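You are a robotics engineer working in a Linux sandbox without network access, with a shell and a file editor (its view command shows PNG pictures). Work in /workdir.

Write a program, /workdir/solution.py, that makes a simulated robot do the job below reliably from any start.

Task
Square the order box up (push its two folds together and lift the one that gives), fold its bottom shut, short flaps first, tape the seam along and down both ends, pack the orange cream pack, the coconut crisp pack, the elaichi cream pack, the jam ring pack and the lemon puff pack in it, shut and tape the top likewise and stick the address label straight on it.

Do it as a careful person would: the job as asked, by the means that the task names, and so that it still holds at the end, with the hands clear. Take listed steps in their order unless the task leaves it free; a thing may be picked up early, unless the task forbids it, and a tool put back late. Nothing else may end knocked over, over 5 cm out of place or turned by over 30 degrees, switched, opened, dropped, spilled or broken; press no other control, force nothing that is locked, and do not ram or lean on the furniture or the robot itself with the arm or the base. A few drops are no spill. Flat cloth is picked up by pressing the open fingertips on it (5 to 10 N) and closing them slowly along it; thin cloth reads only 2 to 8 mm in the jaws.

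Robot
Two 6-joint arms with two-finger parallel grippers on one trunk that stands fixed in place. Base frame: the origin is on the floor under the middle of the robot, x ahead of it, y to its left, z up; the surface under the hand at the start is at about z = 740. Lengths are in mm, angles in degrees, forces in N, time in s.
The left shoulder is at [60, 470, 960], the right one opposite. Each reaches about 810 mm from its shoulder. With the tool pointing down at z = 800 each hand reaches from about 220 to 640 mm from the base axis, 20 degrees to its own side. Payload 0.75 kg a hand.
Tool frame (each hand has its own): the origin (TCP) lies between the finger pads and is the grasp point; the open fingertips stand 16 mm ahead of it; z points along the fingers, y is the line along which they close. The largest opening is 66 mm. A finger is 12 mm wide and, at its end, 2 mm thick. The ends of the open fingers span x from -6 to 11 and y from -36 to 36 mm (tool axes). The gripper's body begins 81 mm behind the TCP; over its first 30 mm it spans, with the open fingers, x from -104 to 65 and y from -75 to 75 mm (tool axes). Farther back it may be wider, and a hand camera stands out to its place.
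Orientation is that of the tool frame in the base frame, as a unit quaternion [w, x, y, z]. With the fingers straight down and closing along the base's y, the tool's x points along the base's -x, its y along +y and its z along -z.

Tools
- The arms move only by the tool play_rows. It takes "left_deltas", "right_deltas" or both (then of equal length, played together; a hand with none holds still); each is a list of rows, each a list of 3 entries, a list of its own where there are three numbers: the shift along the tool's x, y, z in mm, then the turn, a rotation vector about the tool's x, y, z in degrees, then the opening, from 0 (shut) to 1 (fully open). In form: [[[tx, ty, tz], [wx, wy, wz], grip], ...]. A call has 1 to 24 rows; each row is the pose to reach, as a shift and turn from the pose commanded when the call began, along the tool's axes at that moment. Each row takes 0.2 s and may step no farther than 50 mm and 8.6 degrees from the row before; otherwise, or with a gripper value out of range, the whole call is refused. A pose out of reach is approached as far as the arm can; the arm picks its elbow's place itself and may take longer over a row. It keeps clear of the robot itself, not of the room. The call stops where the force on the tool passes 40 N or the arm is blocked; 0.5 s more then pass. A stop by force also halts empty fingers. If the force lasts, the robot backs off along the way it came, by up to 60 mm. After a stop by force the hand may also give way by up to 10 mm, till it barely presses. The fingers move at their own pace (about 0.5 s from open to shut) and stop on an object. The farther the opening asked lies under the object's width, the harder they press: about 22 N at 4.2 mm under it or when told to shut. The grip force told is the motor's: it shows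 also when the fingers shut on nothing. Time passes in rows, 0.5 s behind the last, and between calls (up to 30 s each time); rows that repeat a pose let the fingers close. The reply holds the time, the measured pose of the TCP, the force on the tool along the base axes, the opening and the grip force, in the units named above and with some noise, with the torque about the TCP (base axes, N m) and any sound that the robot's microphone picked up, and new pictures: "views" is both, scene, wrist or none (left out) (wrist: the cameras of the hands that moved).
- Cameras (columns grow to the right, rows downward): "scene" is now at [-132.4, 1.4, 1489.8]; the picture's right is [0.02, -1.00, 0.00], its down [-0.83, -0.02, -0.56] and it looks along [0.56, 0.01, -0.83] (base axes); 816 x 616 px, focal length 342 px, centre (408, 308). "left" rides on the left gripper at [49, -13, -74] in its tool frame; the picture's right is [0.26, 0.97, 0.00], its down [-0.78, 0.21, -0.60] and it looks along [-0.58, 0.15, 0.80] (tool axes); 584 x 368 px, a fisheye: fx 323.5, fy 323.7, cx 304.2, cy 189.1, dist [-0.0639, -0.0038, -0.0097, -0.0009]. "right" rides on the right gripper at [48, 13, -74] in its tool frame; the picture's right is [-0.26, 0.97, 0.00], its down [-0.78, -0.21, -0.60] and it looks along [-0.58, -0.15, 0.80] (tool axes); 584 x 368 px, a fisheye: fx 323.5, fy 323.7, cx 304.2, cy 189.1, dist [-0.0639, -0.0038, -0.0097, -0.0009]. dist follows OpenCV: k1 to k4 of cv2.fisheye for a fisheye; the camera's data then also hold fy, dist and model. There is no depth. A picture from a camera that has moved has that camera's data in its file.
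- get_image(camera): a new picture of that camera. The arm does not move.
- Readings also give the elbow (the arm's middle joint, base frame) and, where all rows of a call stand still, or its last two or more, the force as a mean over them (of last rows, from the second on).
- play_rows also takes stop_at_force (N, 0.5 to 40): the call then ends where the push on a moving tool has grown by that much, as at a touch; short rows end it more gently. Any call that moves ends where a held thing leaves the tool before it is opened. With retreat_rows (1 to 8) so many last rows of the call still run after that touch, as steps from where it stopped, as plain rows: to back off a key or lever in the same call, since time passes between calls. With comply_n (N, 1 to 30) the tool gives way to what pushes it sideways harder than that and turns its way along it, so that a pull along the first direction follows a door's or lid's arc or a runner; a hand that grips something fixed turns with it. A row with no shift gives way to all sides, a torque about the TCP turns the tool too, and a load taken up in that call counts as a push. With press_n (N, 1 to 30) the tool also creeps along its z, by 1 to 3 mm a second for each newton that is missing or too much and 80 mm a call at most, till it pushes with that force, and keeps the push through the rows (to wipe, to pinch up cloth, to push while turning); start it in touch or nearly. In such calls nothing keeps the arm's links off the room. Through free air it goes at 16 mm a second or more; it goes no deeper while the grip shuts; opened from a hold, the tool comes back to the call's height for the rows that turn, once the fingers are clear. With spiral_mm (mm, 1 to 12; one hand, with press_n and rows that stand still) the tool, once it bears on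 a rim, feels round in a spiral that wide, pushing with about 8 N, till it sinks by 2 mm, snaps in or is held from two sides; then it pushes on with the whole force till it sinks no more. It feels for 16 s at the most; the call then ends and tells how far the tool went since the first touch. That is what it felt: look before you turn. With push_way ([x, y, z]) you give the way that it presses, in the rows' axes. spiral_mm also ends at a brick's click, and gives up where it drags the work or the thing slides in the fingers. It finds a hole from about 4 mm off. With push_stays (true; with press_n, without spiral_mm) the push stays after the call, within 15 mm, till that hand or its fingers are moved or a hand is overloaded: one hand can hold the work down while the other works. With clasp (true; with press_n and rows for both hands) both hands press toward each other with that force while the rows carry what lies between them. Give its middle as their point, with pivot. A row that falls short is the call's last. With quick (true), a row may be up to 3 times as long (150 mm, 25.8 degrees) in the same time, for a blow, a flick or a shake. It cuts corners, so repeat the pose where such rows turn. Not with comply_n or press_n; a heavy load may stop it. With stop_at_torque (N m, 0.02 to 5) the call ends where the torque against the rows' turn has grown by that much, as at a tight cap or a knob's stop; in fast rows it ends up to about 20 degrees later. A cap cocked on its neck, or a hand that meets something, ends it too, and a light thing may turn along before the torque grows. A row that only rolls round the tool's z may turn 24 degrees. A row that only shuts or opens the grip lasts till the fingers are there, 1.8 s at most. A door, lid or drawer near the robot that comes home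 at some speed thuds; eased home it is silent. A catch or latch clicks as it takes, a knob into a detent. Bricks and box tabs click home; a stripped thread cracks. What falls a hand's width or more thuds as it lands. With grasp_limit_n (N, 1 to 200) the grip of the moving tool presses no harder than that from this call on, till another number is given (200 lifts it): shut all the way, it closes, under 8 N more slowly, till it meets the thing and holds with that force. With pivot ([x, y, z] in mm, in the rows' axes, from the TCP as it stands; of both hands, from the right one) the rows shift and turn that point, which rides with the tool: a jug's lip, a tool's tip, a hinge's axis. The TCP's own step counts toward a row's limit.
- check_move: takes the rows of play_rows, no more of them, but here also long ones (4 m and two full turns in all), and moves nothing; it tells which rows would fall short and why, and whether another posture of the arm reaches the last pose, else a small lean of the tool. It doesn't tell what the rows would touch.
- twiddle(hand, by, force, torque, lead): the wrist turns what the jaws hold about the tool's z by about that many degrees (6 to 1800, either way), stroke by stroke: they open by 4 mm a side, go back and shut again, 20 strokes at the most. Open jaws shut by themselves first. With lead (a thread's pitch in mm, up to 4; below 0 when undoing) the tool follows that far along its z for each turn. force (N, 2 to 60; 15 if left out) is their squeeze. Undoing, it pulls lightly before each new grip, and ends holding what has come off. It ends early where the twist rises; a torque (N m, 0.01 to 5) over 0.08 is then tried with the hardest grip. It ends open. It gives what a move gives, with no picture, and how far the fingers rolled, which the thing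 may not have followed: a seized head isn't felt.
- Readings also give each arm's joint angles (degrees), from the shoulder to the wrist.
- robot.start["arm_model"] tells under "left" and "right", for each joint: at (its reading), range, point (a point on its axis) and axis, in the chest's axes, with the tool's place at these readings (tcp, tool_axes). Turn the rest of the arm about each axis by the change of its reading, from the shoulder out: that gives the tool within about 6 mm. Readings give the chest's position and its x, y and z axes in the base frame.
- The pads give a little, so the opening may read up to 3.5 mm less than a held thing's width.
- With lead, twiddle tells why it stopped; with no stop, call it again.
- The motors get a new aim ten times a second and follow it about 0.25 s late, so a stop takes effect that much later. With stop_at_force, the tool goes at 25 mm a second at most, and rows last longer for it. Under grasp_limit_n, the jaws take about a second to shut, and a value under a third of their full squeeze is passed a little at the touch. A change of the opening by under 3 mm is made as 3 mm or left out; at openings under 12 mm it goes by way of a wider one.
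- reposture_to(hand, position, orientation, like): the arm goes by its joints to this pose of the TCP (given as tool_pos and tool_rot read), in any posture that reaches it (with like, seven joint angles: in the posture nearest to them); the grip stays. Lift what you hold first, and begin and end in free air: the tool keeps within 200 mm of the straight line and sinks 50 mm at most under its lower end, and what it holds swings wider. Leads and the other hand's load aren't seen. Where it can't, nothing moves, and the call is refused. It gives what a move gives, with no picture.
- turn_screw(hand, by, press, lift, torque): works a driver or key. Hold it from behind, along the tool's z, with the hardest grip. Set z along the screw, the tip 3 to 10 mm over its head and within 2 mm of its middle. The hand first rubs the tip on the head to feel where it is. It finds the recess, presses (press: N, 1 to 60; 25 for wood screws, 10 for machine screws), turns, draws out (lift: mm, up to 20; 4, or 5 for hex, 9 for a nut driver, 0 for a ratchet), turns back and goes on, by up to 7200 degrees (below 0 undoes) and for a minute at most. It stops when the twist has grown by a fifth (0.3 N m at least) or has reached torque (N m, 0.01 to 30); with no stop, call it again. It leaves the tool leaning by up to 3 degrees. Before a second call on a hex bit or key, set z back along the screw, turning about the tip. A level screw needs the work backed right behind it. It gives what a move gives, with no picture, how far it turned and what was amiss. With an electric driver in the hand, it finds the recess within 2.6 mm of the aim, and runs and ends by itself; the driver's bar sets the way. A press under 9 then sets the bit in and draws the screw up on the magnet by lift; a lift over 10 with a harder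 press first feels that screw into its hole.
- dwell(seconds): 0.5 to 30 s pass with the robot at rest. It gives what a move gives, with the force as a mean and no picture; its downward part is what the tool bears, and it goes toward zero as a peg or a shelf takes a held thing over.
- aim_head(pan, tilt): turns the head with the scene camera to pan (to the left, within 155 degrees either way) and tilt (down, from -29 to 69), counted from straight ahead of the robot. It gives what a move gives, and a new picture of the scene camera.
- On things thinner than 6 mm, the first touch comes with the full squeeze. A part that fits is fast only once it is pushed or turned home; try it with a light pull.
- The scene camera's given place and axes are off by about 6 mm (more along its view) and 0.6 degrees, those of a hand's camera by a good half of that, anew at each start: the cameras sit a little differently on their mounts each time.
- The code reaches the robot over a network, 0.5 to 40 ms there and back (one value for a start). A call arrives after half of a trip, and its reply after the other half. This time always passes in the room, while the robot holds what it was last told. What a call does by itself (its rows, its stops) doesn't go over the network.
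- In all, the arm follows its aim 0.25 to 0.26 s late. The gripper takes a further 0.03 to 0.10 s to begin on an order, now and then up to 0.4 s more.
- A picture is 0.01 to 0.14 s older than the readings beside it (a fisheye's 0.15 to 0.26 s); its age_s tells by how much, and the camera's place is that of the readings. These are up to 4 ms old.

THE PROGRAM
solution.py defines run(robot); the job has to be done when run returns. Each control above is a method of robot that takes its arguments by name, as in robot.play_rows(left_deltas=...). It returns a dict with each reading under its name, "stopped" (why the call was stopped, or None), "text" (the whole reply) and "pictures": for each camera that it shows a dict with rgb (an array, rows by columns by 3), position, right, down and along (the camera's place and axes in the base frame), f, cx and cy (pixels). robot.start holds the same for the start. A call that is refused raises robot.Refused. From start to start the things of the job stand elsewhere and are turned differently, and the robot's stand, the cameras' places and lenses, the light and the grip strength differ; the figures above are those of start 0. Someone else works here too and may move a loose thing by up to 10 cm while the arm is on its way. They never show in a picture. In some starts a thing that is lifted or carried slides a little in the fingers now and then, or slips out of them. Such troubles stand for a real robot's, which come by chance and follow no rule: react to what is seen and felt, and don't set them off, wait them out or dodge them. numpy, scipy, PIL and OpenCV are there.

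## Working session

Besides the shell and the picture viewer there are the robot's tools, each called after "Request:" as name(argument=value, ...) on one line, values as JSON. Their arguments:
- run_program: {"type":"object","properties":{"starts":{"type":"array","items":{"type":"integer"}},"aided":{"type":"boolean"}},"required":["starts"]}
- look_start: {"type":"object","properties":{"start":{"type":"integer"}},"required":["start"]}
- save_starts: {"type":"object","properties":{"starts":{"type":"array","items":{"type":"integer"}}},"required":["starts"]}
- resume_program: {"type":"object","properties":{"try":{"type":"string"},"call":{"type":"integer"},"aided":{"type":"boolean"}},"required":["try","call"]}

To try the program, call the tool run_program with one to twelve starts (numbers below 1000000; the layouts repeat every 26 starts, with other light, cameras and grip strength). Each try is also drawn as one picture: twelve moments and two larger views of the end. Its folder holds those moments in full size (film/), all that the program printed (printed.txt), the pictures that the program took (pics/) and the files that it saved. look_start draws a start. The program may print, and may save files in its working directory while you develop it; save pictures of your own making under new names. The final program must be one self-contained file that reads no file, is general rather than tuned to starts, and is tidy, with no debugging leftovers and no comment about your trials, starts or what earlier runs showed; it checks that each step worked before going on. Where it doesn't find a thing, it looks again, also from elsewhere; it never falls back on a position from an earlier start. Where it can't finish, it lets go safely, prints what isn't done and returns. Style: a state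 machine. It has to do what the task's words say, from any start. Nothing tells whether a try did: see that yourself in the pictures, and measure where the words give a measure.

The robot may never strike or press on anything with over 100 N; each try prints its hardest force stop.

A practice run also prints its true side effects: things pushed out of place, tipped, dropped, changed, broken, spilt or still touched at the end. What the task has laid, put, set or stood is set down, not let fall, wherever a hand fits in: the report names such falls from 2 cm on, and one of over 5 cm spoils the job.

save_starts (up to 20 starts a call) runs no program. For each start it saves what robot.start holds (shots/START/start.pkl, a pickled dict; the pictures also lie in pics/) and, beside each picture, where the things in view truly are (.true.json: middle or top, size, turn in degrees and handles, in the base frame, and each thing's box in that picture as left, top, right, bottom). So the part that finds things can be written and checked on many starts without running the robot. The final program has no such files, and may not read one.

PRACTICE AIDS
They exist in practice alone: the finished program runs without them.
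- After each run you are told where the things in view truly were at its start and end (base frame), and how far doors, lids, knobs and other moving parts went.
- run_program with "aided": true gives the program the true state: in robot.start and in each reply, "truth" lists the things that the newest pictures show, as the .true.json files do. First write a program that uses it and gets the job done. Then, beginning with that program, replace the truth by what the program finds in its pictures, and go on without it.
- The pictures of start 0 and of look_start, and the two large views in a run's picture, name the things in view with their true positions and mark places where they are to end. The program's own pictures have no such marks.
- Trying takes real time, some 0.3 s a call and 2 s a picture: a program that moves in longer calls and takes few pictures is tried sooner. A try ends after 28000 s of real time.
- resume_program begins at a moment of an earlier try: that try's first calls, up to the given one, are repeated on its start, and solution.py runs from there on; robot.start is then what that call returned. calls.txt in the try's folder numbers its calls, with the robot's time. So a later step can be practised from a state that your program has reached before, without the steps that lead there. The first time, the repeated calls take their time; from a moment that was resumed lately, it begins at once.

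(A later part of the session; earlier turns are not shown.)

```bash
cd /workdir && sed -n 720,1000p src/h_job.py
```

```text
                keys = [(spot + 11 * (up_first_end in self.bare) + 8 * again, *more) for spot, *more in keys]
            self.body.heard = ''
            if stretch is down_last_end:
                edge = self.touch_last_end((-5, 5)[(self.attempt + again) % 2], 8 + 2 * again)
                keys = [(spot, edge + height, *more) for spot, height, *more in keys]
            if self.roll_tape(*keys) and self.body.heard.count('rip') >= rips:
                return True
        return False

    def touch_last_end(self, highest, force):
        """Presses the roller on the last end's edge, lower each time that it runs onto the lid instead; gives the height."""
        for height in range(highest, highest - 37, -12):
            self.roll_tape((166, height, 66), (148, height, 68, -force))
            if self.right.felt @ self.box.level_axes[0] < -3:
                break
            self.roll_tape((148, 22, 64), (172, 22, 62))
        return max(height, -24)

    def tape_seam(self):
        body, right = self.body, self.right
        self.put_gun_aside()
        if not self.see_box().is_at(TAPE_SITE, 50 if self.left.holds else 20, 7):
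            self.release_flaps()
            if self.see_box(*self.box.ajar).flaps != SHUT:
                return self.shut_flaps
            self.place_box(TAPE_SITE, 15, 3)
        if self.left.holds is None:
            self.hold_box()
        self.take_gun()
        self.see_box()
        if self.gun_sag(self.edges.view) > 21:
            raise Trouble('the tape gun has slid down in the jaws')
        self.turn_gun(hanging=True)
        self.lay_tape(up_first_end, 1)
        if not self.lay_tape(onto_seam, 2):
            raise Trouble('the tape has not caught on the flaps')
        self.roll_tape((-50, 36, -10))
        self.hold_box()
        body.glide(right, postures(right.shoulder, *self.roller(-50, 40, 24)[:2])[1], 5)
        self.lay_tape(along_seam, 3)
        self.roll_tape((124, 36, 50))
        self.lay_tape(down_last_end, 1)
        self.roll_tape((208, 30, 48), (208, 70, 45), (100, 60, 40), (-50, 50, 24))
        body.glide(right, postures(right.shoulder, *self.roller(-50, 50, -10)[:2])[0], 5)
        return self.check_tape

    def check_tape(self):
        self.release_flaps()
        self.put_gun_aside()
        self.rest()
        if self.see_box(*self.box.ajar).flaps != SHUT:
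            print('The flaps have sprung open.')
            return self.shut_flaps
        if not self.box.is_at(TAPE_SITE, 50, 12):
            self.place_box(TAPE_SITE, 15, 3)
            self.rest()
            self.see_box()
        box, top, (along, across) = self.box, self.edges.view, self.box.level_axes
        seam = np.outer(range(-118, 120, 4), along)
        end = peek(self.body, self.right, box.lid - 134 * along - 20 * Z, along - Z * 0.9, 220)
        self.rest()
        down = np.outer(range(12, 42, 3), -Z)
        spots = {up_first_end: (end, down - 134 * along), onto_seam: (top, seam[:18]), along_seam: (top, seam[18:]),
                 down_last_end: (top, down + 134 * along)}
        self.bare = [stretch for stretch, (view, points) in spots.items()
                     if np.count_nonzero(~taped(view, box.lid + points, across)) > 1]
        if self.bare:
            print('Tape is missing:', ', '.join(stretch.__name__.replace('_', ' ') for stretch in self.bare))
            return self.tape_seam
        self.done(f'shut and tape its {box.end}')
        return self.stand_upright if box.end == 'bottom' else self.take_label

    def stand_upright(self):
        if self.see_box(replace(self.box, roll=UPRIGHT)).roll != UPRIGHT:
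            self.place_box(ROLL_SITE, 25, 6)
            self.roll_box(UPRIGHT, PACK_SITE)
            self.rest()
            if self.see_box(replace(self.box, roll=BOTTOM_UP)).roll != UPRIGHT:
                raise Trouble('the box has not turned')
        return self.pack

    def pack(self):
        body, arm = self.body, self.left
        name = next(iter(self.packs))
        down, spot, level = PACK_SLOTS[list(PACKS).index(name)]
        if arm.holds != 'pack' or arm.opening < 39:
            arm.hold(None)
            self.see_box()
            self.place_box(PACK_SITE, 25, 6)
            self.rest(self.right)
            self.take_pack(name)
        if arm.holds:
            inside, height = partial(in_box, self.see_box()), level + 33
            way = [inside(max(down, -10), 255), inside(down, height + 50), inside(down, height + 4), inside(spot, height + 4),
                   inside(spot, height)]
            self.approach({arm: way})
            body.go(arm, way[1])
            body.go(arm, *way[2:], step=10)
            if arm.opening < 39:
                raise Trouble(f'the {name} has slipped out')
            arm.hold(None)
            body.grip(arm, 0.8)
            body.go(arm, inside(spot, height + 50), step=15)
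            body.go(arm, inside(max(spot, -10), 255))
        del self.packs[name]
        self.done(f'pack the {name}')
        return self.pack if self.packs else self.shut_flaps

    def take_pack(self, name):
        body, arm = self.body, self.left
        pack = self.see_pack(name)
        in_the_box = self.box.block.distance(pack.p) < 0
        if self.attempt or in_the_box:                  # a pack that has fallen may lie on top of others
            pack = self.see_pack_closely(name, pack)
        body.grip(arm, 0.87, wait=1)
        lift = self.come_to_pack_in_box(pack) if in_the_box else self.come_to_pack(name, pack)
        del body.blocks[name]
        if lift is None:
            print(f'The {name} has fallen into the box and stays as it lies.')
            return
        body.grip(arm, 0.55)
        if not 39 < arm.opening < 54:
            body.grip(arm, 0.87)
            body.go(arm, *lift)
            raise Trouble(f'the {name} is not in the jaws')
        level = on_pack(FREE, X)[1]
        arm.hold('pack', 1.2, PACK_GRASP, PACK_GRASP, PACK_GRASP + (PACK_SHAPE - Z * 13) @ level, -level[2])
        body.go(arm, lift[0], step=10)
        body.go(arm, *lift[1:])

    def come_to_pack(self, name, pack):
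        """Puts the open left hand round a pack, leaning away from the box if need be; gives the way up from there."""
        def route(pack, way, tilt):
            grasp, high = pack.p + Z * 13, vec(min(pack.p[0], 520), pack.p[1], PACK_LEVEL + 228)
            down = [on_pack(grasp + turn(way * tilt) @ shift, way, None, tilt) for shift in (Z * 107 + way * 60, Z * 42, FREE, Z * 30)]
            return down + [on_pack(grasp + turn(way * tilt) @ Z * 70, way, None, tilt), on_pack(high, way, None, tilt / 2)]

        def room(way, tilt):
            with suppress(Trouble):
                poses = route(pack, way, tilt)
                points = outline(arm, arm.solve(*poses[2][:2], posture_for(arm, poses)))[0]
                return min(self.box.block.distance(points).min(), 8) - abs(tilt) / 4 + way @ (-0.5, 1, 0)
            return -np.inf

        body, arm = self.body, self.left
        way, tilt = max(((pack.axes[:, 0] * side, tilt) for side in (1, -1) for tilt in (0, 14, -14, 28, -28)), key=lambda v: room(*v))
        reach(body, arm, route(pack, way, tilt))
        seen = find_pack(body.look(arm), name, pack.p - 100, pack.p + 100, pack.p[2])
        if seen is None or np.linalg.norm(seen.p - pack.p) > 25:
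            raise Trouble(f'the {name} has been moved')
        way = seen.axes[:, 0] * np.sign(seen.axes[:, 0] @ way)
        _, over, grasp, *lift = route(Place(seen.p + way * ((pack.p - seen.p) @ way), seen.yaw), way, tilt)
        body.go(arm, over)
        self.confirm(f'the {name}', arm, [(PACKS[name], PACK_SHAPE)], seen, 7)
        body.go(arm, grasp, step=12)
        return lift

    def come_to_pack_in_box(self, pack):
        """The same for a pack that has fallen into the box; gives None where the hand does not fit in."""
        box, twist = self.box, wrap(pack.yaw - self.box.yaw - 90, 180)
        spot, aside = box.level_axes @ (pack.p - box.centre)
        spot += (aside + 10) * np.tan(np.radians(twist))
        if abs(spot) > 62 or abs(twist) > 30:
            return None
        height, twist = max(pack.p[2] - TABLE + 7, 39), np.clip(twist / 2, -8, 8)
        lift = [in_box(box, spot, height + 50, None, twist), in_box(box, np.clip(spot, -10, 30), 255)]
        grasp = in_box(box, spot, height, None, twist)
        self.approach({self.left: [*lift[::-1], grasp]})
        self.body.go(self.left, lift[0])
        self.body.go(self.left, grasp, step=10)
        return lift

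    def take_label(self):
        body, arm = self.body, self.right
        if arm.holds != 'label':
            self.see_box()
            self.place_box(LABEL_SITE, 25, 8)
            self.rest()
            self.label = label = self.seek('the label', lambda view: find_label(without(view, body.blocks['leaflet'].corners)))
            way = label.axes[:, 0]
            edge = label.p - way * 44 + Z * (0, -4, 4)[self.attempt % 3]
            route = [on_label(edge + Z * up - way * back, way, 22) for back, up in ((40, 25), (25, 0), (0, 0), (50, 56), (70, 160))]
            body.grip(arm, 0.35, wait=1)
            reach(body, arm, route)
            body.go(arm, route[1], step=10)
            body.go(arm, route[2], step=6)
            body.grip(arm, 0, wait=4)
            arm.hold('label', corners=lattice((-38, 38), (0, -35), (20, 115)))
            body.go(arm, route[3], step=5)
            body.go(arm, route[4])
        if find_label(body.look(), self.label.p - 90, self.label.p + 90) is not None:
            arm.hold(None)
            raise Trouble('the label has stayed on its feeder')
        return self.lay_label

    def lay_label(self):
        """Lets the label's far end down on the lid, pins it with the left hand, and draws the right one off it."""
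        body, left, right = self.body, self.left, self.right
        if right.holds == 'label':
            box = self.see_box()
            edge, finger = partial(on_label_over, box), partial(on_stuck_label, box)
            arc = [edge(57 - np.sqrt(102 ** 2 - height ** 2), height) for height in (65, 55, 45, 30, 15, 6)]
            self.approach({right: [edge(-28, 110), *arc, edge(-85, 60)], left: [finger(60, 0, gap=110), finger(35, 0), finger(-52, 0)]})
            body.go(right, edge(-28, 80), step=10)
            body.go(right, *arc, step=5, wait=1)
            body.go(left, finger(45, 0, gap=20))
            body.go(left, finger(45, 0), finger(45, 0, 6), finger(0, 0, 6), step=8)
            right.hold(None)
            body.go(right, edge(-45, 8, 0.2), wait=3)
            body.go(right, edge(-75, 8), step=4)
            body.go(right, edge(-100, 60))
            body.go(left, finger(-52, 0, 6), finger(-52, 0), finger(-52, 0, gap=30), step=10)
        return self.rub_label

    def rub_label(self):
        self.rest()
        box = self.see_box()
        label = find_label(self.edges.view, box.lid - 150, box.lid + 150, box.lid[2], box.yaw)
        if label is None:
            print('The label is not on the box.')
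            return self.take_label
        spot, aside = box.level_axes @ (label.p - box.lid) - (0, LABEL_OFF_SEAM)

        def finger(along, across, *more):
            return on_stuck_label(box, spot + along, np.clip(aside + across, -36, 120), *more)

        self.approach({self.left: [finger(0, 0, 0, 60), finger(-52, 22), finger(52, -22)]})
        for across in (0, 24, -24):
            self.body.go(self.left, finger(0, across, 0, 8), finger(0, across), *[finger(along, across, 6) for along in (0, -52, 52)],
                         finger(52, across), finger(52, across, 0, 8), step=10)
        self.body.lift_off(self.left, Z * 60)
        self.rest()
        if abs(label.yaw - box.yaw) < 10:
            self.done('stick the label on straight')
        return self.return_gun

    def return_gun(self):
        self.take_gun()
        self.put_gun(self.gun_home)
        self.rest()
        self.see_gun()
        if np.linalg.norm(self.gun.p - self.gun_home.p) > 25 or abs(wrap(self.gun.yaw - self.gun_home.yaw)) > 12:
            raise Trouble('the tape gun is not back in its place')
        self.done('put the tape gun back')
        return None


# Angle, force, and distance from the crease and from the flap, along the way of a folding hand.
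SHORT_FOLD = [(0, 0, 66, 15), (0, 0, 66, 0), (45, 3.5, 62, 0), (90, 4, 58, 0)]
OVERBEND = [(115, 4.5, 58, 0), (145, 5, 58, 0)]
SHORT_RETURN = [(115, 2), (90, 0), (70, 0), (45, 0, 80), (15, 0, 115)]
# Angle and force for a long flap. One that is folded alone is pushed near the hand that pins the box, or the box would turn.
LONG_FOLD = [(0, 0), (20, 4.5), (50, 5.5), (70, 6), (85, 7), (90, 7)]
FOLD_BY_PIN = [(0, 0, -105), (20, 4.5, -105), (45, 5.5, -90), (55, 5.5, -45)]


# The stretches of the tape. A key is where the roller is along and over the lid, the gun's slope, and its pushes.
def up_first_end(force):
    pressing = [(-124, height, -15, force) for height in (-33, -14, 10)]
    return [(-172, 34, -15), (-172, 30, -15), (-172, -33, -15), (-146, -33, -15, 3), *pressing, (-152, 10, -15), (-152, 34, -10)]


def onto_seam(force):
    pressing = [(spot, 12, -10, 0, force) for spot in (-116, -88, -60)]
    return [(-116, 34, -10), (-116, 30, -10), (-116, 16, -10), *pressing, (-60, 12, -10), (-60, 36, -10)]


def along_seam(force):
    pressing = [(spot, 12, slope, 0, force) for spot, slope in ((-62, 24), (-10, 25), (35, 27), (90, 38), (137, 48))]
    return [(-55, 34, 24), (-62, 30, 24), (-62, 16, 24), *pressing, (130, 16, 50), (126, 36, 50)]


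def down_last_end(force):
    """Heights after the first count from the edge. The roller leaves the edge, where it can hang, and starts lower down."""
    return [(172, 28, 60), (166, 0, 66), (166, -19, 66), (148, -19, 68, -force), (148, -36, 68, -force), (176, -36, 60), (180, 10, 58)]


def run(robot):
    Job(robot).run()
```

```bash
cd /workdir && cat src/g_poses.py; cat tap.py
```

```text
# ------------------------------------------------------------- hand poses
# A pose is (position, axes, grip, push). "Along" is the box's length, towards its left end.

FREE = np.zeros(3)
HEEL, TOE = vec(-4, 0, 17), vec(8, 0, 17)               # the two corners of the fingertips
PAD = vec(2, 0, 17)


def lean(side, angle):
    """The way of fingers that point down from a hand leaning over to one side."""
    return -Z * cosd(angle) - unit(side) * sind(angle)


def touch(point, R, contact, grip=None, push=FREE):
    """The pose that puts a point of the tool at a place."""
    return point - R @ contact, R, grip, push


def raised(pose, shift):
    return pose[0] + shift, pose[1], pose[2], FREE


def sweep(pose, keys, count=5):
    """Poses along straight stretches between lists of a pose function's arguments."""
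    return [pose(*values) for one, other in zip(keys, keys[1:]) for values in np.linspace(one, other, count + 1)[1:]]


def on_folds(box, shear, force=0.0, gap=0.0):
    """The left fingertips standing on the table at one fold of the flat box, the right pushing and lifting the other."""
    along, across = box.level_axes
    fold, tilt = vec(box.x, box.y, TABLE) + 130 * along, np.interp(shear, (50, 90), (12, 46))
    chord = -along * (260 + 180 * cosd(shear)) + Z * 176 * (sind(shear) - sind(2))
    out, rise = along * (4 * sind(shear) + gap), Z * np.interp(shear, (20, 70), (4, -5))
    return (touch(fold + out + along * 12 * cosd(tilt), frame(lean(along, tilt), across), HEEL, 0.8,
                  along * (unit(chord) @ along) * force - Z * min(force, 3)),
            touch(fold + chord - out - 8 * along + rise, frame(-Z, -across), TIP * Z, 0.8, -unit(chord) * force))


def on_ridge(box, shear, force=0.0, gap=0.0, lift=0.0):
    """The right hand astride the upper right edge of the lying box: one fingertip on top, the other against the wall."""
    along = box.level_axes[0]
    ridge = vec(box.x, box.y, TABLE + 8) - along * (134 + 180 * cosd(shear)) + Z * 180 * sind(shear)
    inset = 48 - 22 * np.tan(np.radians(max(shear, 58) - 90))
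    return touch(ridge + along * (inset - gap) + Z * lift, frame(lean(-along, 25), along), PAD + 26.5 * Y, 0.8,
                 along * min(force, 2.5) * (shear < 105) - Z * force)


def on_flat(box, shear, force=0.0, lift=0.0):
    """Both hands pressing the lying box flat, to slide it."""
    along, top = box.level_axes[0], vec(box.x, box.y, TABLE + 7 + 180 * sind(shear) + lift)
    return [touch(top + along * spot, turn(Z * (box.yaw + twist)) @ frame(lean(X, 10), Y), HEEL, 0.8, -Z * force)
            for twist, spot in ((-45, 70), (180, -50 - 180 * cosd(shear)))]


def on_corners(box, force=0.0, gap=0.0, lift=0.0):
    """Both hands astride opposite upright edges of the shut box, to slide it."""
    along, across = box.level_axes
    corner, out = along * 134 - across * 94, unit(along - across)
    return [touch(box.lid + side * (corner + out * gap) + Z * lift, frame(lean(side * Y - X / 2, 8), np.cross(side * out, Z)),
                  vec(13, 0, -8), 0.8, -side * out * force) for side in (1, -1)]


def on_flap_tops(box, grip, lift=0.0):
    """Both hands pinching the upright short flaps from above."""
    along, angles = box.level_axes[0], box.flaps[1::2]
    return [(box.centre + side * along * (132 - 76 * sind(angle)) + Z * (49 + 76 * cosd(angle) + lift),
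             frame(lean(side * Y - X, max(6, lift / 3)), along), grip, FREE) for side, angle in zip((1, -1), angles)]


def on_ends(middle, yaw, roll, dip, force=0.0, gap=0.0):
    """Both hands clasping the end walls: the left with shut fingers as a pivot, the right with open ones."""
    along, across, _ = turn(Z * yaw).T
    return [touch(middle + side * along * (133 + gap),
                  turn(across * -side * dip) @ turn(along * roll) @ frame(-side * along, side * across), PAD,
                  float(side < 0), -side * along * force) for side in (1, -1)]


def on_short_flap(box, side, angle, force=0.0, radius=58.0, gap=0.0):
    """A hand folding the short flap at one end; it can bend the flap on into the box."""
    along, across = box.level_axes
    end = side * along
    normal = end * cosd(angle) + Z * sind(angle)
    early = np.clip(1 - angle / 60, 0, 1)
    way = lean(end, 15 + 15 * early) if side > 0 else lean(end * (1 - 0.7 * early) + across * early, 15 + 10 * early)
    point = box.centre + end * 130 + Z * 49 + radius * (Z * cosd(angle) - end * sind(angle)) + normal * (4 + gap)
    return touch(point, frame(way, side * across), TOE + (PAD - TOE) * np.clip((angle - 65) / 25, 0, 1), 0.5, -normal * force)


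def pinning_short_flap(box, angle, force=0.0, radius=58.0, gap=0.0):
    """The right hand folding its short flap with shut fingers, which leave room for the front flap."""
    along, across = box.level_axes
    normal = -along * cosd(angle) + Z * sind(angle)
    point = (box.centre - along * 130 + Z * 49 + radius * (Z * cosd(angle) + along * sind(angle)) + normal * (4 + gap)
             + across * 25 * angle / 90)
    return touch(point, frame(lean(-along, 30 + angle / 9), along), vec(2, 0, 17), 0, -normal * force)


def on_long_flap(box, side, angle, force=0.0, shift=0.0, gap=0.0):
    """The left (side -1) or right (side 1) hand folding a long flap; the left ends astride the seam."""
    along, across = box.level_axes
    normal = side * across * cosd(angle) + Z * sind(angle)
    spot = 45 + shift - side * np.interp(angle, (20, 45, 70, 85), (12, 20, 28, 30))
    if side < 0:
        tilt = np.interp(angle, (0, 20, 45, 70, 85, 90), (0, 5, 20, 20, 12, 0))
        R = turn(along * tilt) @ turn(Z * (min(box.yaw, 130) - 25)) @ frame(lean(X, 35 - angle / 4.5), Y)
        contact = TOE + (HEEL - TOE) * np.clip(angle / 60, 0, 1) - 24 * Y
    else:
        R = frame(lean(across - along * 0.6, 45), along)
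        contact = min((HEEL, TOE), key=lambda corner: normal @ R @ corner)
    point = (box.centre + along * spot + side * across * 90 + Z * 53
             + 70 * (Z * cosd(angle) - side * across * sind(angle)) + normal * (4 + gap))
    return touch(point, R, contact, 0.72 * (side < 0), -normal * force)


def on_long_flaps(box, *values):
    return [on_long_flap(box, side, *values) for side in (-1, 1)]


def beside_seam(box, force=0.0, gap=0.0):
    """The left hand holding the box by the far edge of its upper face."""
    along, across = box.level_axes
    R = frame(lean(along / 2 - across, 18), along + across / 2)
    return touch(box.lid + along * 75 - across * 80 + Z * (2 + gap), R, HEEL, 0.1, -Z * force)


def on_handle(gun):
    """The grasp of the gun's handle, aslant so that its end comes to rest against the hand."""
    ahead, aside, _ = gun.axes.T
    return gun.p - gun.axes @ GUN_GRASP - 3 * ahead, frame(lean(-ahead, GUN_SLANT), aside)


def gun_in_hand(slant, *shift):
    """The held gun's position and axes in the tool frame, from its seat: its slant and its shift along its own axes."""
    axes = turn(Y * (slant + 180))
    return axes @ (GUN_GRASP + shift), axes


@dataclass(frozen=True)
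class Pinch:
    """A hold from above on a spot of the gun, which can swing in it. The tool's y is to the gun's left (side 1) or right."""
    spot: np.ndarray
    yaw: float
    side: int
    slant: float
    tilt: float

    def at(self, point):
        ahead, left, _ = turn(Z * self.yaw).T
        return touch(point, turn(ahead * self.tilt) @ frame(lean(-ahead, self.slant), self.side * left), PINCH)[:2]

    def towards(self, other, part):
        return replace(self, **{name: getattr(self, name) * (1 - part) + getattr(other, name) * part for name in ('yaw', 'slant', 'tilt')})


def on_roll(arm, point, force=0.0):
    """Fingertips pressing on the roll of the lying gun, from a hand that leans back the more the farther away it is."""
    outwards = (point - arm.shoulder) * (1, 1, 0)
    way = lean(-outwards, np.interp(np.linalg.norm(outwards), (560, 750), (12, 48)))
    return touch(point, frame(way, np.cross(Z, outwards)), TOE, 0.3, -Z * force)


def on_pack(point, way, grip=None, tilt=0.0):
    """The grasp of a pack whose length lies this way."""
    return touch(point, turn(way * tilt) @ frame(lean(way, 20), np.cross(way, Z)), PACK_GRASP, grip)


def in_box(box, spot, height, grip=None, twist=0.0):
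    """The grasp of a pack that lies across the open box; the hand only just fits between the long walls."""
    along, across = box.level_axes
    return on_pack(vec(box.x, box.y, TABLE + height) + along * spot - across * 10, turn(Z * twist) @ across, grip)


def on_label(point, way, dip, grip=None):
    """The grasp of the label's edge, with one finger above it and one below."""
    return touch(point, frame(way * cosd(dip) - Z * sind(dip), Z), TIP * Z, grip)


def on_label_over(box, spot, height, grip=None):
    """The same grasp over the label's place on the lid."""
    along, across = box.level_axes
    return on_label(box.lid + along * spot + across * LABEL_OFF_SEAM + Z * height, along, 30, grip)


def on_stuck_label(box, spot, aside, force=0.0, gap=0.0):
    """Fingertips on the label's place, leaning so far that they slide."""
    along, across = box.level_axes
    point = box.lid + along * spot + across * (LABEL_OFF_SEAM + aside) + Z * gap
    return touch(point, frame(lean(along, 28), across), HEEL, 0.3, -Z * force)


LABEL_OFF_SEAM = -46.0
GUN_GRASP, GUN_SLANT, GUN_SEAT = vec(54, 17.3, 10), 30.0, vec(33, 0, 0, 0)
PINCH_SPOTS = [vec(spot, *HANDLE[1:]) for spot in (-125, -100, -65)]
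PINCH, PACK_GRASP = vec(2, 0, 9), vec(2, 0, 13)
"""development tap around the robot: log, pictures, truth, snapshots"""
import os,sys,pickle,builtins,time
os.environ.setdefault('OMP_NUM_THREADS','1')
from lib import *
np.set_printoptions(precision=1,suppress=True,linewidth=220)
_out=[None]
def say(*a):
    builtins.print(*a,file=_out[0] or sys.stdout,flush=True)
class Tap:
    def __init__(s,robot,n=0):
        _out[0]=open('out.txt','w'); s.robot=robot; s.Refused=robot.Refused; s.start=robot.start; s.n=n; s.truth={}; s.now={}; s.log=open('log.pkl','wb'); s.take('start',{},robot.start)
    def take(s,name,k,r):
        if r.get('truth'): s.now={t['name'].replace('order box ',''):t for t in r['truth']}; s.truth.update(s.now)
        for c,d in (r.get('pictures') or {}).items():
            os.makedirs('p',exist_ok=True); cv2.imwrite(f'p/{s.n:03d}_{c}.png',d['rgb'][...,::-1])
        s.reply=r; s.t=r.get('time',getattr(s,'t',0) if 't' in s.__dict__ else 0)
        rr={a:b for a,b in r.items() if a not in('pictures','text')}; rr['pictures']={c:{a:b for a,b in d.items() if a!='rgb'} for c,d in (r.get('pictures') or {}).items()}
        pickle.dump(dict(n=s.n,name=name,k=k,r=rr),s.log); s.log.flush()
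    def __getattr__(s,name):
        def f(**k):
            try: r=getattr(s.robot,name)(**k)
            except s.Refused as e: say('REFUSED',name,e,I(k.get('like',[]))); raise
            s.n+=1; s.take(name,k,r); return r
        return f
def readlog(run):
    f=open(f'/workdir/runs/{run}/log.pkl','rb'); L=[]
    while True:
        try: L.append(pickle.load(f))
        except EOFError: return L
SHOWQ=[False]
def I(v): return '('+' '.join(str(int(round(x))) for x in v)+')'
def armstr(a):
    p,R=a.pose; return f'{a.name[0].upper()}{I(p)} lag{I(a.lag)} push{I(a.felt)} F{I(a.force)} o{a.opening:.0f}'+(f' q{I(a.q)}' if SHOWQ[0] else '')
def extra(r):
    return {k:v for k,v in r.items() if k not in('text','pictures','truth','time','stopped','taken','arm_model') and not k.startswith(('left_','right_','chest','head')) and 'joints allow' not in k and 'stops so' not in k} or ''
VERB=[True]
_calls=[None]
def note(*a):
    if _calls[0] is None: _calls[0]=open('calls.log','w')
    builtins.print(*a,file=_calls[0],flush=True)
def where():
    import traceback
    return '/'.join(f'{t.name}:{t.lineno}' for t in traceback.extract_stack() if t.filename.endswith('lib.py') and t.name not in('run','move','go','both','_play','call','travel','reach','swing','<listcomp>','grip'))[-70:]
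JOB=[None]
def tbox(job):
    try:
        b,e=truth_box(job.body.robot.now,job.box); return (bs(b) if b else '')+(f' e{e:.0f}' if 5<e<99 else '')+(f" tilt{job.body.robot.now['order box']['tilt']:.0f}" if 'order box' in job.body.robot.now and b and b.roll==90 else '')
    except Exception as x: return 'box?'
def tthing(job,key):
    for n,t in job.body.robot.now.items():
        if key in n and 'tray' not in n and 'feeder' not in n: return f"{I(t.get('centre') or t.get('middle') or t.get('top'))} yaw{t.get('yaw',0):.1f} tilt{t.get('tilt',0):.0f}"
    return '?'
def troller(job):
    """the true roller in the true box's frame (along, across, over the lid)"""
    try:
        T=job.body.robot.now; g=[t for n,t in T.items() if 'gun' in n][0]; b=truth_box(T,job.box)[0]; c=np.array(g['centre']); h=np.array(g['handles'][0])
        A=job.right.pose[1]@gun_in_hand(*job.gun_seat)[1]; want=unit(h-c); have=A@unit(vec(-93,-17.5,0)); A=turn(np.degrees(np.cross(have,want)))@A
        return 'TR'+I((c+A@ROLLER-b.lid)@turn(Z*b.yaw))+f' box({b.x:.0f} {b.y:.0f} {b.yaw:.0f})'
    except Exception as x: return 'TR?'
def tseat(job):
    try:
        g=[t for n,t in job.body.robot.now.items() if 'gun' in n][0]; c=np.array(g['centre']); h=np.array(g['handles'][0]); p,R=job.right.pose; A=R@gun_in_hand(35,0,0,0)[1]
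        for _ in range(3): A=turn(np.degrees(np.cross(A@unit(vec(-93,-17.5,0)),unit(h-c))))@A
        u=(R.T@A)[:,0]; return I([np.degrees(np.arctan2(u[2],-u[0])),*(A.T@(c-p)-GUN_GRASP)])+f'tw{np.degrees(np.arcsin(u[1])):.0f}'
    except Exception: return '?'
def save_job(job,state):
    t=job.body.robot; e=job.__dict__.pop('edges',None); job.body.robot=None; os.makedirs('snap',exist_ok=True)
    pickle.dump((job,state),open(f'snap/{t.n}.pkl','wb')); job.body.robot=t; job.edges=e
class Halt(BaseException): pass
UNTIL=[None]; MAXTROUBLE=[99]
STATES=[]
def _wrap():
    import lib,functools
    play,swing,look=Body._play,Body.swing,Body.look
    def _play(s,plans):
        try: play(s,plans)
        finally: note(s.robot.n,where(),' | '.join(armstr(a) for a in plans),(s.robot.reply['stopped'] or '')[:90],extra(s.robot.reply),(troller(JOB[0]) if JOB[0].right.holds=='gun' else tbox(JOB[0])) if JOB[0] and s.robot.now else '')
    def _swing(s,arm,q,*a,**k):
        try: swing(s,arm,q,*a,**k)
        finally: note(s.robot.n,where(),'swing',arm.name[0].upper()+I(arm.pose[0]),'q'+I(arm.q),(s.robot.reply['stopped'] or '')[:90],extra(s.robot.reply))
    def _look(s,arm=None):
        v=look(s,arm); v.n=s.robot.n; d={k:x for k,x in v.__dict__.items() if k not in('rgb','arm')}; d['name']=arm.name if arm else 'scene'; d['truth']=s.robot.now
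        os.makedirs('p',exist_ok=True)
        if JOB[0]: d['box']=JOB[0].box
        pickle.dump(d,open(f'p/{v.n:03d}_{d["name"]}.pkl','wb')); note(v.n,where(),'look',d['name'])
        return v
    Body._play,Body.swing,Body.look=_play,_swing,_look
    lib.print=lambda *a:(say('  !!',JOB[0].body.robot.n,*a),builtins.print(*a))
    def after(name,text):
        f=getattr(Job,name)
        @functools.wraps(f)
        def g(s,*a,**k):
            r=f(s,*a,**k); say('   ',s.body.robot.n,name,text(s,r,*a)); return r
        setattr(Job,name,g)
    fp=lib.fit_place
    def fit_place(view,shape,place,*a):
        r=fp(view,shape,place,*a)
        if JOB[0] and getattr(view,'arm',None) and not DRY[0]: say('     ',JOB[0].body.robot.n,'fit',shape[0][0],I(r[0].p),f'{r[0].yaw:.0f} share {r[1]:.2f} off',I((r[0].p-place.p)@place.axes))
        return r
    lib.fit_place=fit_place
    after('see_box',lambda s,r,*a:f'{bs(s.box)} c{s.edges.clarity(s.box):.2f} T{tbox(s)}' if not DRY[0] else '')
    after('start_long_flap',lambda s,r,*a:f'{bs(s.box)} T{tbox(s)}')
    after('see_shear',lambda s,r,*a:f'{bs(s.box)}')
    after('see_gun',lambda s,r:f'{I(s.gun.p)} {s.gun.yaw:.1f} T{tthing(s,"gun")}')
    after('see_pack',lambda s,r,n:f'{n} {I(r.p)} {r.yaw:.1f} T{tthing(s,n)}')
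    after('see_gun_in_hand',lambda s,r:f'seat{s.gun_seat} T{tseat(s)} {I((s.right.pose[0]+s.right.pose[1]@s.right.contact-s.box.lid)@turn(Z*s.box.yaw))} {troller(s)}')
    after('gun_sag',lambda s,r,*a:f'{r:.0f} T{tseat(s)}')
    after('see_roller',lambda s,r:f'seat{s.gun_seat} T{tseat(s)} {I((s.right.pose[0]+s.right.pose[1]@s.right.contact-s.box.lid)@turn(Z*s.box.yaw))} {troller(s)}')
    after('roll_tape',lambda s,r,*a:f'{I(a[-1])} {r} rips {s.body.heard.count("rip")} {s.body.heard.count("snap")*"SNAP"} {armstr(s.right)} {troller(s)}')
    for name in Job.STATES if hasattr(Job,'STATES') else [n for n,f in vars(Job).items() if callable(f) and f.__code__.co_firstlineno>=Job.survey.__code__.co_firstlineno and f.__code__.co_argcount==1 and ('return self.' in __import__('inspect').getsource(f) or n=='return_gun') and not n.startswith('see_')]:
        def make(f,name):
            @functools.wraps(f)
            def g(s):
                key=(name,len(s.to_do)); s.tries[key]-=1; save_job(s,name); s.tries[key]+=1
                say(f'== {s.body.robot.n} {name} try{s.attempt} t={s.body.robot.t:.0f} real={time.time()-T0:.0f}',tbox(s) if s.body.robot.now else '')
                if UNTIL[0] and UNTIL[0](s,name): raise Halt
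                try: return f(s)
                except Trouble as e:
                    import traceback
                    say('  !! at','/'.join(f'{t.name}:{t.lineno}' for t in traceback.extract_tb(e.__traceback__) if t.filename.endswith('lib.py')))
                    MAXTROUBLE[0]-=1
                    if MAXTROUBLE[0]<0: say('  !!',s.body.robot.n,e); raise Halt
                    raise
            return g
        setattr(Job,name,make(getattr(Job,name),name)); STATES.append(name)
DRY=[False]; T0=time.time()
_wrap()
def dev(robot,run=None,n=0,until=None,troubles=99,state=None,before=None):
    """runs the job, from a snapshot if one is named"""
    if run:
        job,name=pickle.load(open(f'/workdir/runs/{run}/snap/{n}.pkl','rb')); job.body.robot=Tap(robot,n)
    else: job,name=Job(Tap(robot)),None
    if not hasattr(job,'bare'): job.bare=[up_first_end, onto_seam, along_seam, down_last_end]
    JOB[0]=job; MAXTROUBLE[0]=troubles
    UNTIL[0]=(lambda s,name:name==until) if isinstance(until,str) else until
    name=state or name
    try:
        if before: before(job)
        job.run(name and getattr(job,name))
    except Halt:
        say('HALT',job.body.robot.n)
        if not DRY[0]: job.body.look()
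    except Exception:
        import traceback; say(traceback.format_exc()[-1500:])
    say('END',job.body.robot.n,f't={job.body.robot.t:.0f} real={time.time()-T0:.0f}')
    return job
def loadview(f):
    f=f[:-4] if f[-4]=='.' else f
    v=View.__new__(View); v.__dict__.update(pickle.load(open(f+'.pkl','rb'))); v.rgb=cv2.imread(f+'.png')[...,::-1].copy(); v.arm=None; return v
def angles(b):
    T=b.robot.now
    say('   ANG',' '.join(f"{''.join(w[0] for w in n.split())}={t['now']:.3g}" for n,t in sorted(T.items()) if 'now' in t),'| box',*[T.get('order box',{}).get(k) for k in('centre','yaw','tilt')])
def tell(b,*names):
    for n,t in b.robot.now.items():
        if any(k in n for k in names): say('   T',n,{k:v for k,v in t.items() if k not in('name','box','moves','shut_open')})
def save(f,im): cv2.imwrite(f,np.ascontiguousarray(im[...,::-1]))
def tip(p,R,g=None,f=None): return (p-TIP*R[:,2],R,g,f)
def lookpose(arm,target,direction,dist,up=Z):
    s=-arm.side; cam=vec(48.5,13*s,-74); al=unit([-0.58,-0.15*s,0.8]); dn=unit([-0.78,-0.21*s,-0.6])
    R=frame(direction,up)@frame(al,dn).T
    return np.array(target)-unit(direction)*dist-R@cam,R
def best(arm,p,R):
    qs=[q for q in postures(arm.shoulder,p,R) if joint_room(q)>4]
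    if not qs: raise Trouble(f'no posture {p}')
    return max(qs,key=lambda q:q[4])
def ortho(v,o,ex,ey,xr,yr,s=2.0,grid=20):
    xs=np.arange(xr[0],xr[1],1/s); ys=np.arange(yr[0],yr[1],1/s)
    u=v.pixel(o+xs[None,:,None]*ex+ys[:,None,None]*ey).astype(np.float32); im=cv2.remap(v.rgb,u[...,0],u[...,1],cv2.INTER_CUBIC)
    if grid:
        gx=range(int(np.ceil(xr[0]/grid))*grid,int(xr[1]),grid); gy=range(int(np.ceil(yr[0]/grid))*grid,int(yr[1]),grid)
        for x in gx:
            for y in gy: cv2.circle(im,(int((x-xr[0])*s),int((y-yr[0])*s)),1,(0,255,255),-1)
            if x%(2*grid)==0: cv2.putText(im,str(x),(int((x-xr[0])*s)-8,10),0,0.35,(0,255,255),1)
        for y in gy:
            if y%(2*grid)==0: cv2.putText(im,str(y),(0,int((y-yr[0])*s)+4),0,0.35,(0,255,255),1)
    return im
FRONT=[1]
def true_box(b,T=None):
    """centre and axes (length, width, height) of the squared box from the truth"""
    T=T or b.robot.now; P=[];Q=[]
    S={'front':vec(0,-1,0),'back':vec(0,1,0),'left':vec(1,0,0),'right':vec(-1,0,0)}
    for n,t in T.items():
        w=n.split(); c=t.get('centre') or t.get('middle')
        if n=='order box': w=['front','wall']
        if w[0] not in S or c is None: continue
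        s=S[w[0]]; long=s[1]!=0; p=s*(92 if long else 132)
        if w[-1]=='flap':
            a=t['now']; u=Z*(1 if w[1]=='top' else -1); p=s*(90 if long else 130)+u*(53 if long else 49)+46*(u*cosd(a)-s*sind(a))+2*(s*cosd(a)+u*sind(a))
        P.append(p); Q.append(c)
        if n=='order box' and len([m for m in T if 'wall' in m or 'flap' in m])<4 and abs(c[2]-795)<20 and t['tilt']<5:
            u=turn(Z*t['yaw'])[:,0]*FRONT[0]; P+=[p+X*100,p-X*100,p+Z*50]; Q+=[np.array(c)+u*100,np.array(c)-u*100,np.array(c)+Z*50]
    P=np.array(P); Q=np.array(Q,float); u,_,vt=np.linalg.svd((Q-Q.mean(0)).T@(P-P.mean(0))); R=u@np.diag([1,1,np.linalg.det(u@vt)])@vt
    p=Q.mean(0)-R@P.mean(0); return p,R,np.abs(P@R.T+p-Q).max()
def boxstr(b):
    T=b.robot.now
    try: p,R,e=true_box(b); s=f'box{I(p)} l{heading(R[:,0]):.0f}/{np.degrees(np.arcsin(R[2,0])):.0f} w/{np.degrees(np.arcsin(R[2,1])):.0f} h/{np.degrees(np.arcsin(R[2,2])):.0f} e{e:.0f}'
    except Exception as x: s='box?'
    return s+' '+' '.join(f"{''.join(w[0] for w in n.split())}={t['now']:.0f}" for n,t in sorted(T.items()) if 'now' in t and (abs(t['now'])>1.5) and n!='back wall')
def show(b,t='',*arms): say(b.robot.n,t,*[armstr(a) for a in arms],boxstr(b))
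def truth_box(T,old=None):
    """Box record from a truth dict"""
    T={n.replace('order box ',''):t for n,t in T.items()}; N=('front','left','back','right')
    sh=[T[k]['now'] if k!='back wall' else 180-T[k]['now'] for k in('left wall','right wall','back wall') if k in T]
    fl={e:tuple(T.get(f'{n} {e} flap',{}).get('now',getattr(old,e)[i] if old else 0) for i,n in enumerate(N)) for e in('bottom','top')}
    sh=sh[0] if sh else (old.shear if old else 90); best=None
    for roll in(0,90,180,270):
        m=Box(0,0,0,roll,sh,**fl); P=[];Q=[]
        for i,n in enumerate(N):
            for k,j in((f'{n} wall' if i else 'order box',i),(f'{n} bottom flap',4+2*i),(f'{n} top flap',5+2*i)):
                if k in T: P.append(m.panels[j].mean(0)); Q.append(T[k].get('centre') or T[k]['middle'])
        if len(P)<2: return None,99
        P=np.array(P); Q=np.array(Q,float); a=(P-P.mean(0))[:,:2]@[1,1j]; c=(Q-Q.mean(0))[:,:2]@[1,1j]; yaw=np.degrees(np.angle((c*a.conj()).sum()))
        R=turn(Z*yaw); t=Q.mean(0)-R@P.mean(0); e=np.abs(P@R.T+t*(1,1,0)-Q).max()
        if best is None or e<best[1]: best=(replace(m,x=t[0],y=t[1],yaw=yaw),e)
    return best
def bs(b): return f'[{b.x:.1f} {b.y:.1f} yaw{b.yaw:.1f} r{b.roll} s{b.shear:.0f} b{I(b.bottom)} t{I(b.top)}]' if b else 'None'
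def draw_box(v,box,s=3,col=(0,255,255)):
    u=v.pixel(box.panels.reshape(-1,3)); a=np.maximum(u.min(0).astype(int)-15,0); c=u.max(0).astype(int)+15
    im=cv2.resize(v.rgb[a[1]:c[1],a[0]:c[0]],None,fx=s,fy=s,interpolation=cv2.INTER_CUBIC)
    for p in (v.pixel(box.edges(v.p).mean(1))-a+.5)*s-.5: cv2.circle(im,tuple(np.rint(p).astype(int).tolist()),1,col,-1)
    return im
def sheet(ims,cols,h,f='/workdir/tmp/m.png',names=None):
    ims=[cv2.resize(i,(int(i.shape[1]*h/i.shape[0]),h),interpolation=cv2.INTER_AREA) for i in ims]; w=max(i.shape[1] for i in ims); out=np.zeros((h*((len(ims)-1)//cols+1),w*cols,3),np.uint8)
    for k,i in enumerate(ims):
        out[k//cols*h:k//cols*h+h,k%cols*w:k%cols*w+i.shape[1]]=i
        if names: cv2.putText(out,str(names[k]),(k%cols*w+2,k//cols*h+12),0,.45,(255,255,0),1)
    save(f,out)
def view010(s):
    L=readlog(f'010_start{s}'); e=[e for e in L if e['n']==2][0]['r']; d=dict(e['pictures']['scene']); d['rgb']=cv2.imread(f'/workdir/runs/010_start{s}/p/002_scene.png')[...,::-1].copy()
    v=View(d); v.truth={t['name']:t for t in e['truth']}; return v
def view010(s):
    d=pickle.load(open(f'/workdir/runs/010_start{s}/p/002_scene.pkl','rb')); d['rgb']=cv2.imread(f'/workdir/runs/010_start{s}/p/002_scene.png')[...,::-1].copy()
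    v=View(d); v.arm=None; v.truth={t['name']:t for t in pickle.load(open(f'/workdir/runs/010_start{s}/log.pkl','rb'))[-1]['r']['truth']}; return v
def tgun(job):
    for n,t in job.body.robot.now.items():
        if 'gun' in n: return f"T{I(t['centre'])} h{I(t['handles'][0])} yaw{heading(np.subtract(t['centre'],t['handles'][0])):.0f} tilt{t.get('tilt')}"
    return 'T?'
def _wrap2():
    import lib
    ff=lib.fit_fallen_gun; lib._ff=ff
    def g(views,spot):
        p,R=ff(views,spot)
        if JOB[0]: say('   ',JOB[0].body.robot.n,'fallen gun',I(p),'h',I(p+R@HANDLE),f'yaw{heading(R[:,0]):.0f} tilt{np.degrees(np.arccos(R[2,2])):.0f}',tgun(JOB[0]))
        return p,R
    gp=Job.come_to_gun
    def gp2(s,*a):
        h=gp(s,*a); say('    pinch',h and (I(h.spot),h.side,h.slant,h.tilt,I(s.right.goal_q))); return h
    Job.come_to_gun=gp2
    lib.fit_fallen_gun=g
    fg=lib.find_gun
    def h(view,*a):
        r=fg(view,*a); say('   ',JOB[0].body.robot.n,'find_gun',r and f'{I(r.p)} {r.yaw:.0f}',tgun(JOB[0])) if JOB[0] and not DRY[0] else 0; return r
    lib.find_gun=h
    fl=lib.find_label
    def k(view,*a):
        r=fl(view,*a); say('   ',JOB[0].body.robot.n,'find_label',r and f'{I(r.p)} {r.yaw:.1f}','T'+tthing(JOB[0],'label')) if JOB[0] and not DRY[0] else 0; return r
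    lib.find_label=k
    bs_=Job.see_pack_closely
    def m(s,what,*a):
        r=bs_(s,what,*a); say('   ',s.body.robot.n,'closely',what,I(r.p),f'{r.yaw:.0f}','T'+tthing(s,what)); return r
    Job.see_pack_closely=m
_wrap2()
def inject(robot,chance,limit=1):
    """dev only: lets the held thing fall now and then. chance: {(holds, name in stack): probability a call}"""
    import traceback
    rnd=np.random.default_rng(int(os.getcwd().split('/')[-1].replace('_start',''))); left={k:limit for k in chance}
    swing,play=Body.swing,Body._play
    def due(arm):
        K=[t.name for t in traceback.extract_stack()]
        for k,p in chance.items():
            if arm.holds==k[0] and k[1] in K and left[k] and arm.opening>(12 if k[0]=='gun' else 39) and rnd.uniform()<p: left[k]-=1; return True
    def drop(s,arm):
        g=arm.grip; rows=[[[0,0,0],[0,0,0],v] for v in (min(1,(arm.opening+6)/66),)*3+(g,)*4]
        s.call('play_rows',**{arm.name+'_deltas':rows}); say('  !! DROP',s.robot.n,arm.holds,I(arm.pose[0]),where()); raise Trouble('dropped on purpose')
    def _swing(s,arm,q,*a,**k):
        if due(arm): swing(s,arm,arm.goal_q+(q-arm.goal_q)*rnd.uniform(.1,1)); drop(s,arm)
        swing(s,arm,q,*a,**k)
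    def _play(s,plans):
        arm=next(iter(plans))
        if len(plans)==1 and arm.holds=='pack' and due(arm): play(s,{arm:plans[arm][:1+rnd.integers(len(plans[arm]))]}); drop(s,arm)
        play(s,plans)
    Body.swing,Body._play=_swing,_play
    return rnd,left
def drop_over_box(skip=()):
    """dev only: one pack of a job is let go over the open box"""
    S=int(os.getcwd().split('start')[-1]); rnd=np.random.default_rng(S+int(os.getcwd().split('/')[-1][:3])); which=[int(rnd.integers(1,6)) if S not in skip else -1]
    ap=Job.approach
    def approach(s,routes):
        ap(s,routes); arm=s.left
        if arm.holds=='pack' and len(s.packs)==which[0]:
            which[0]=-1; p,R=arm.goal; al,ac=s.box.level_axes; off=al*rnd.choice([0,0,40,80,110])+ac*rnd.uniform(-20,20)
            s.body.go(arm,(p+off,turn(Z*rnd.uniform(-20,20)*(off@al>1))@R))
            rows=[[[0,0,0],[0,0,0],v] for v in (min(1,(arm.opening+6)/66),)*3+(arm.grip,)*4]
            s.body.call('play_rows',left_deltas=rows); say('  !! DROP',s.body.robot.n,next(iter(s.packs)),I(off),tthing(s,next(iter(s.packs))),tbox(s)); raise Trouble('dropped on purpose')
    Job.approach=approach
```

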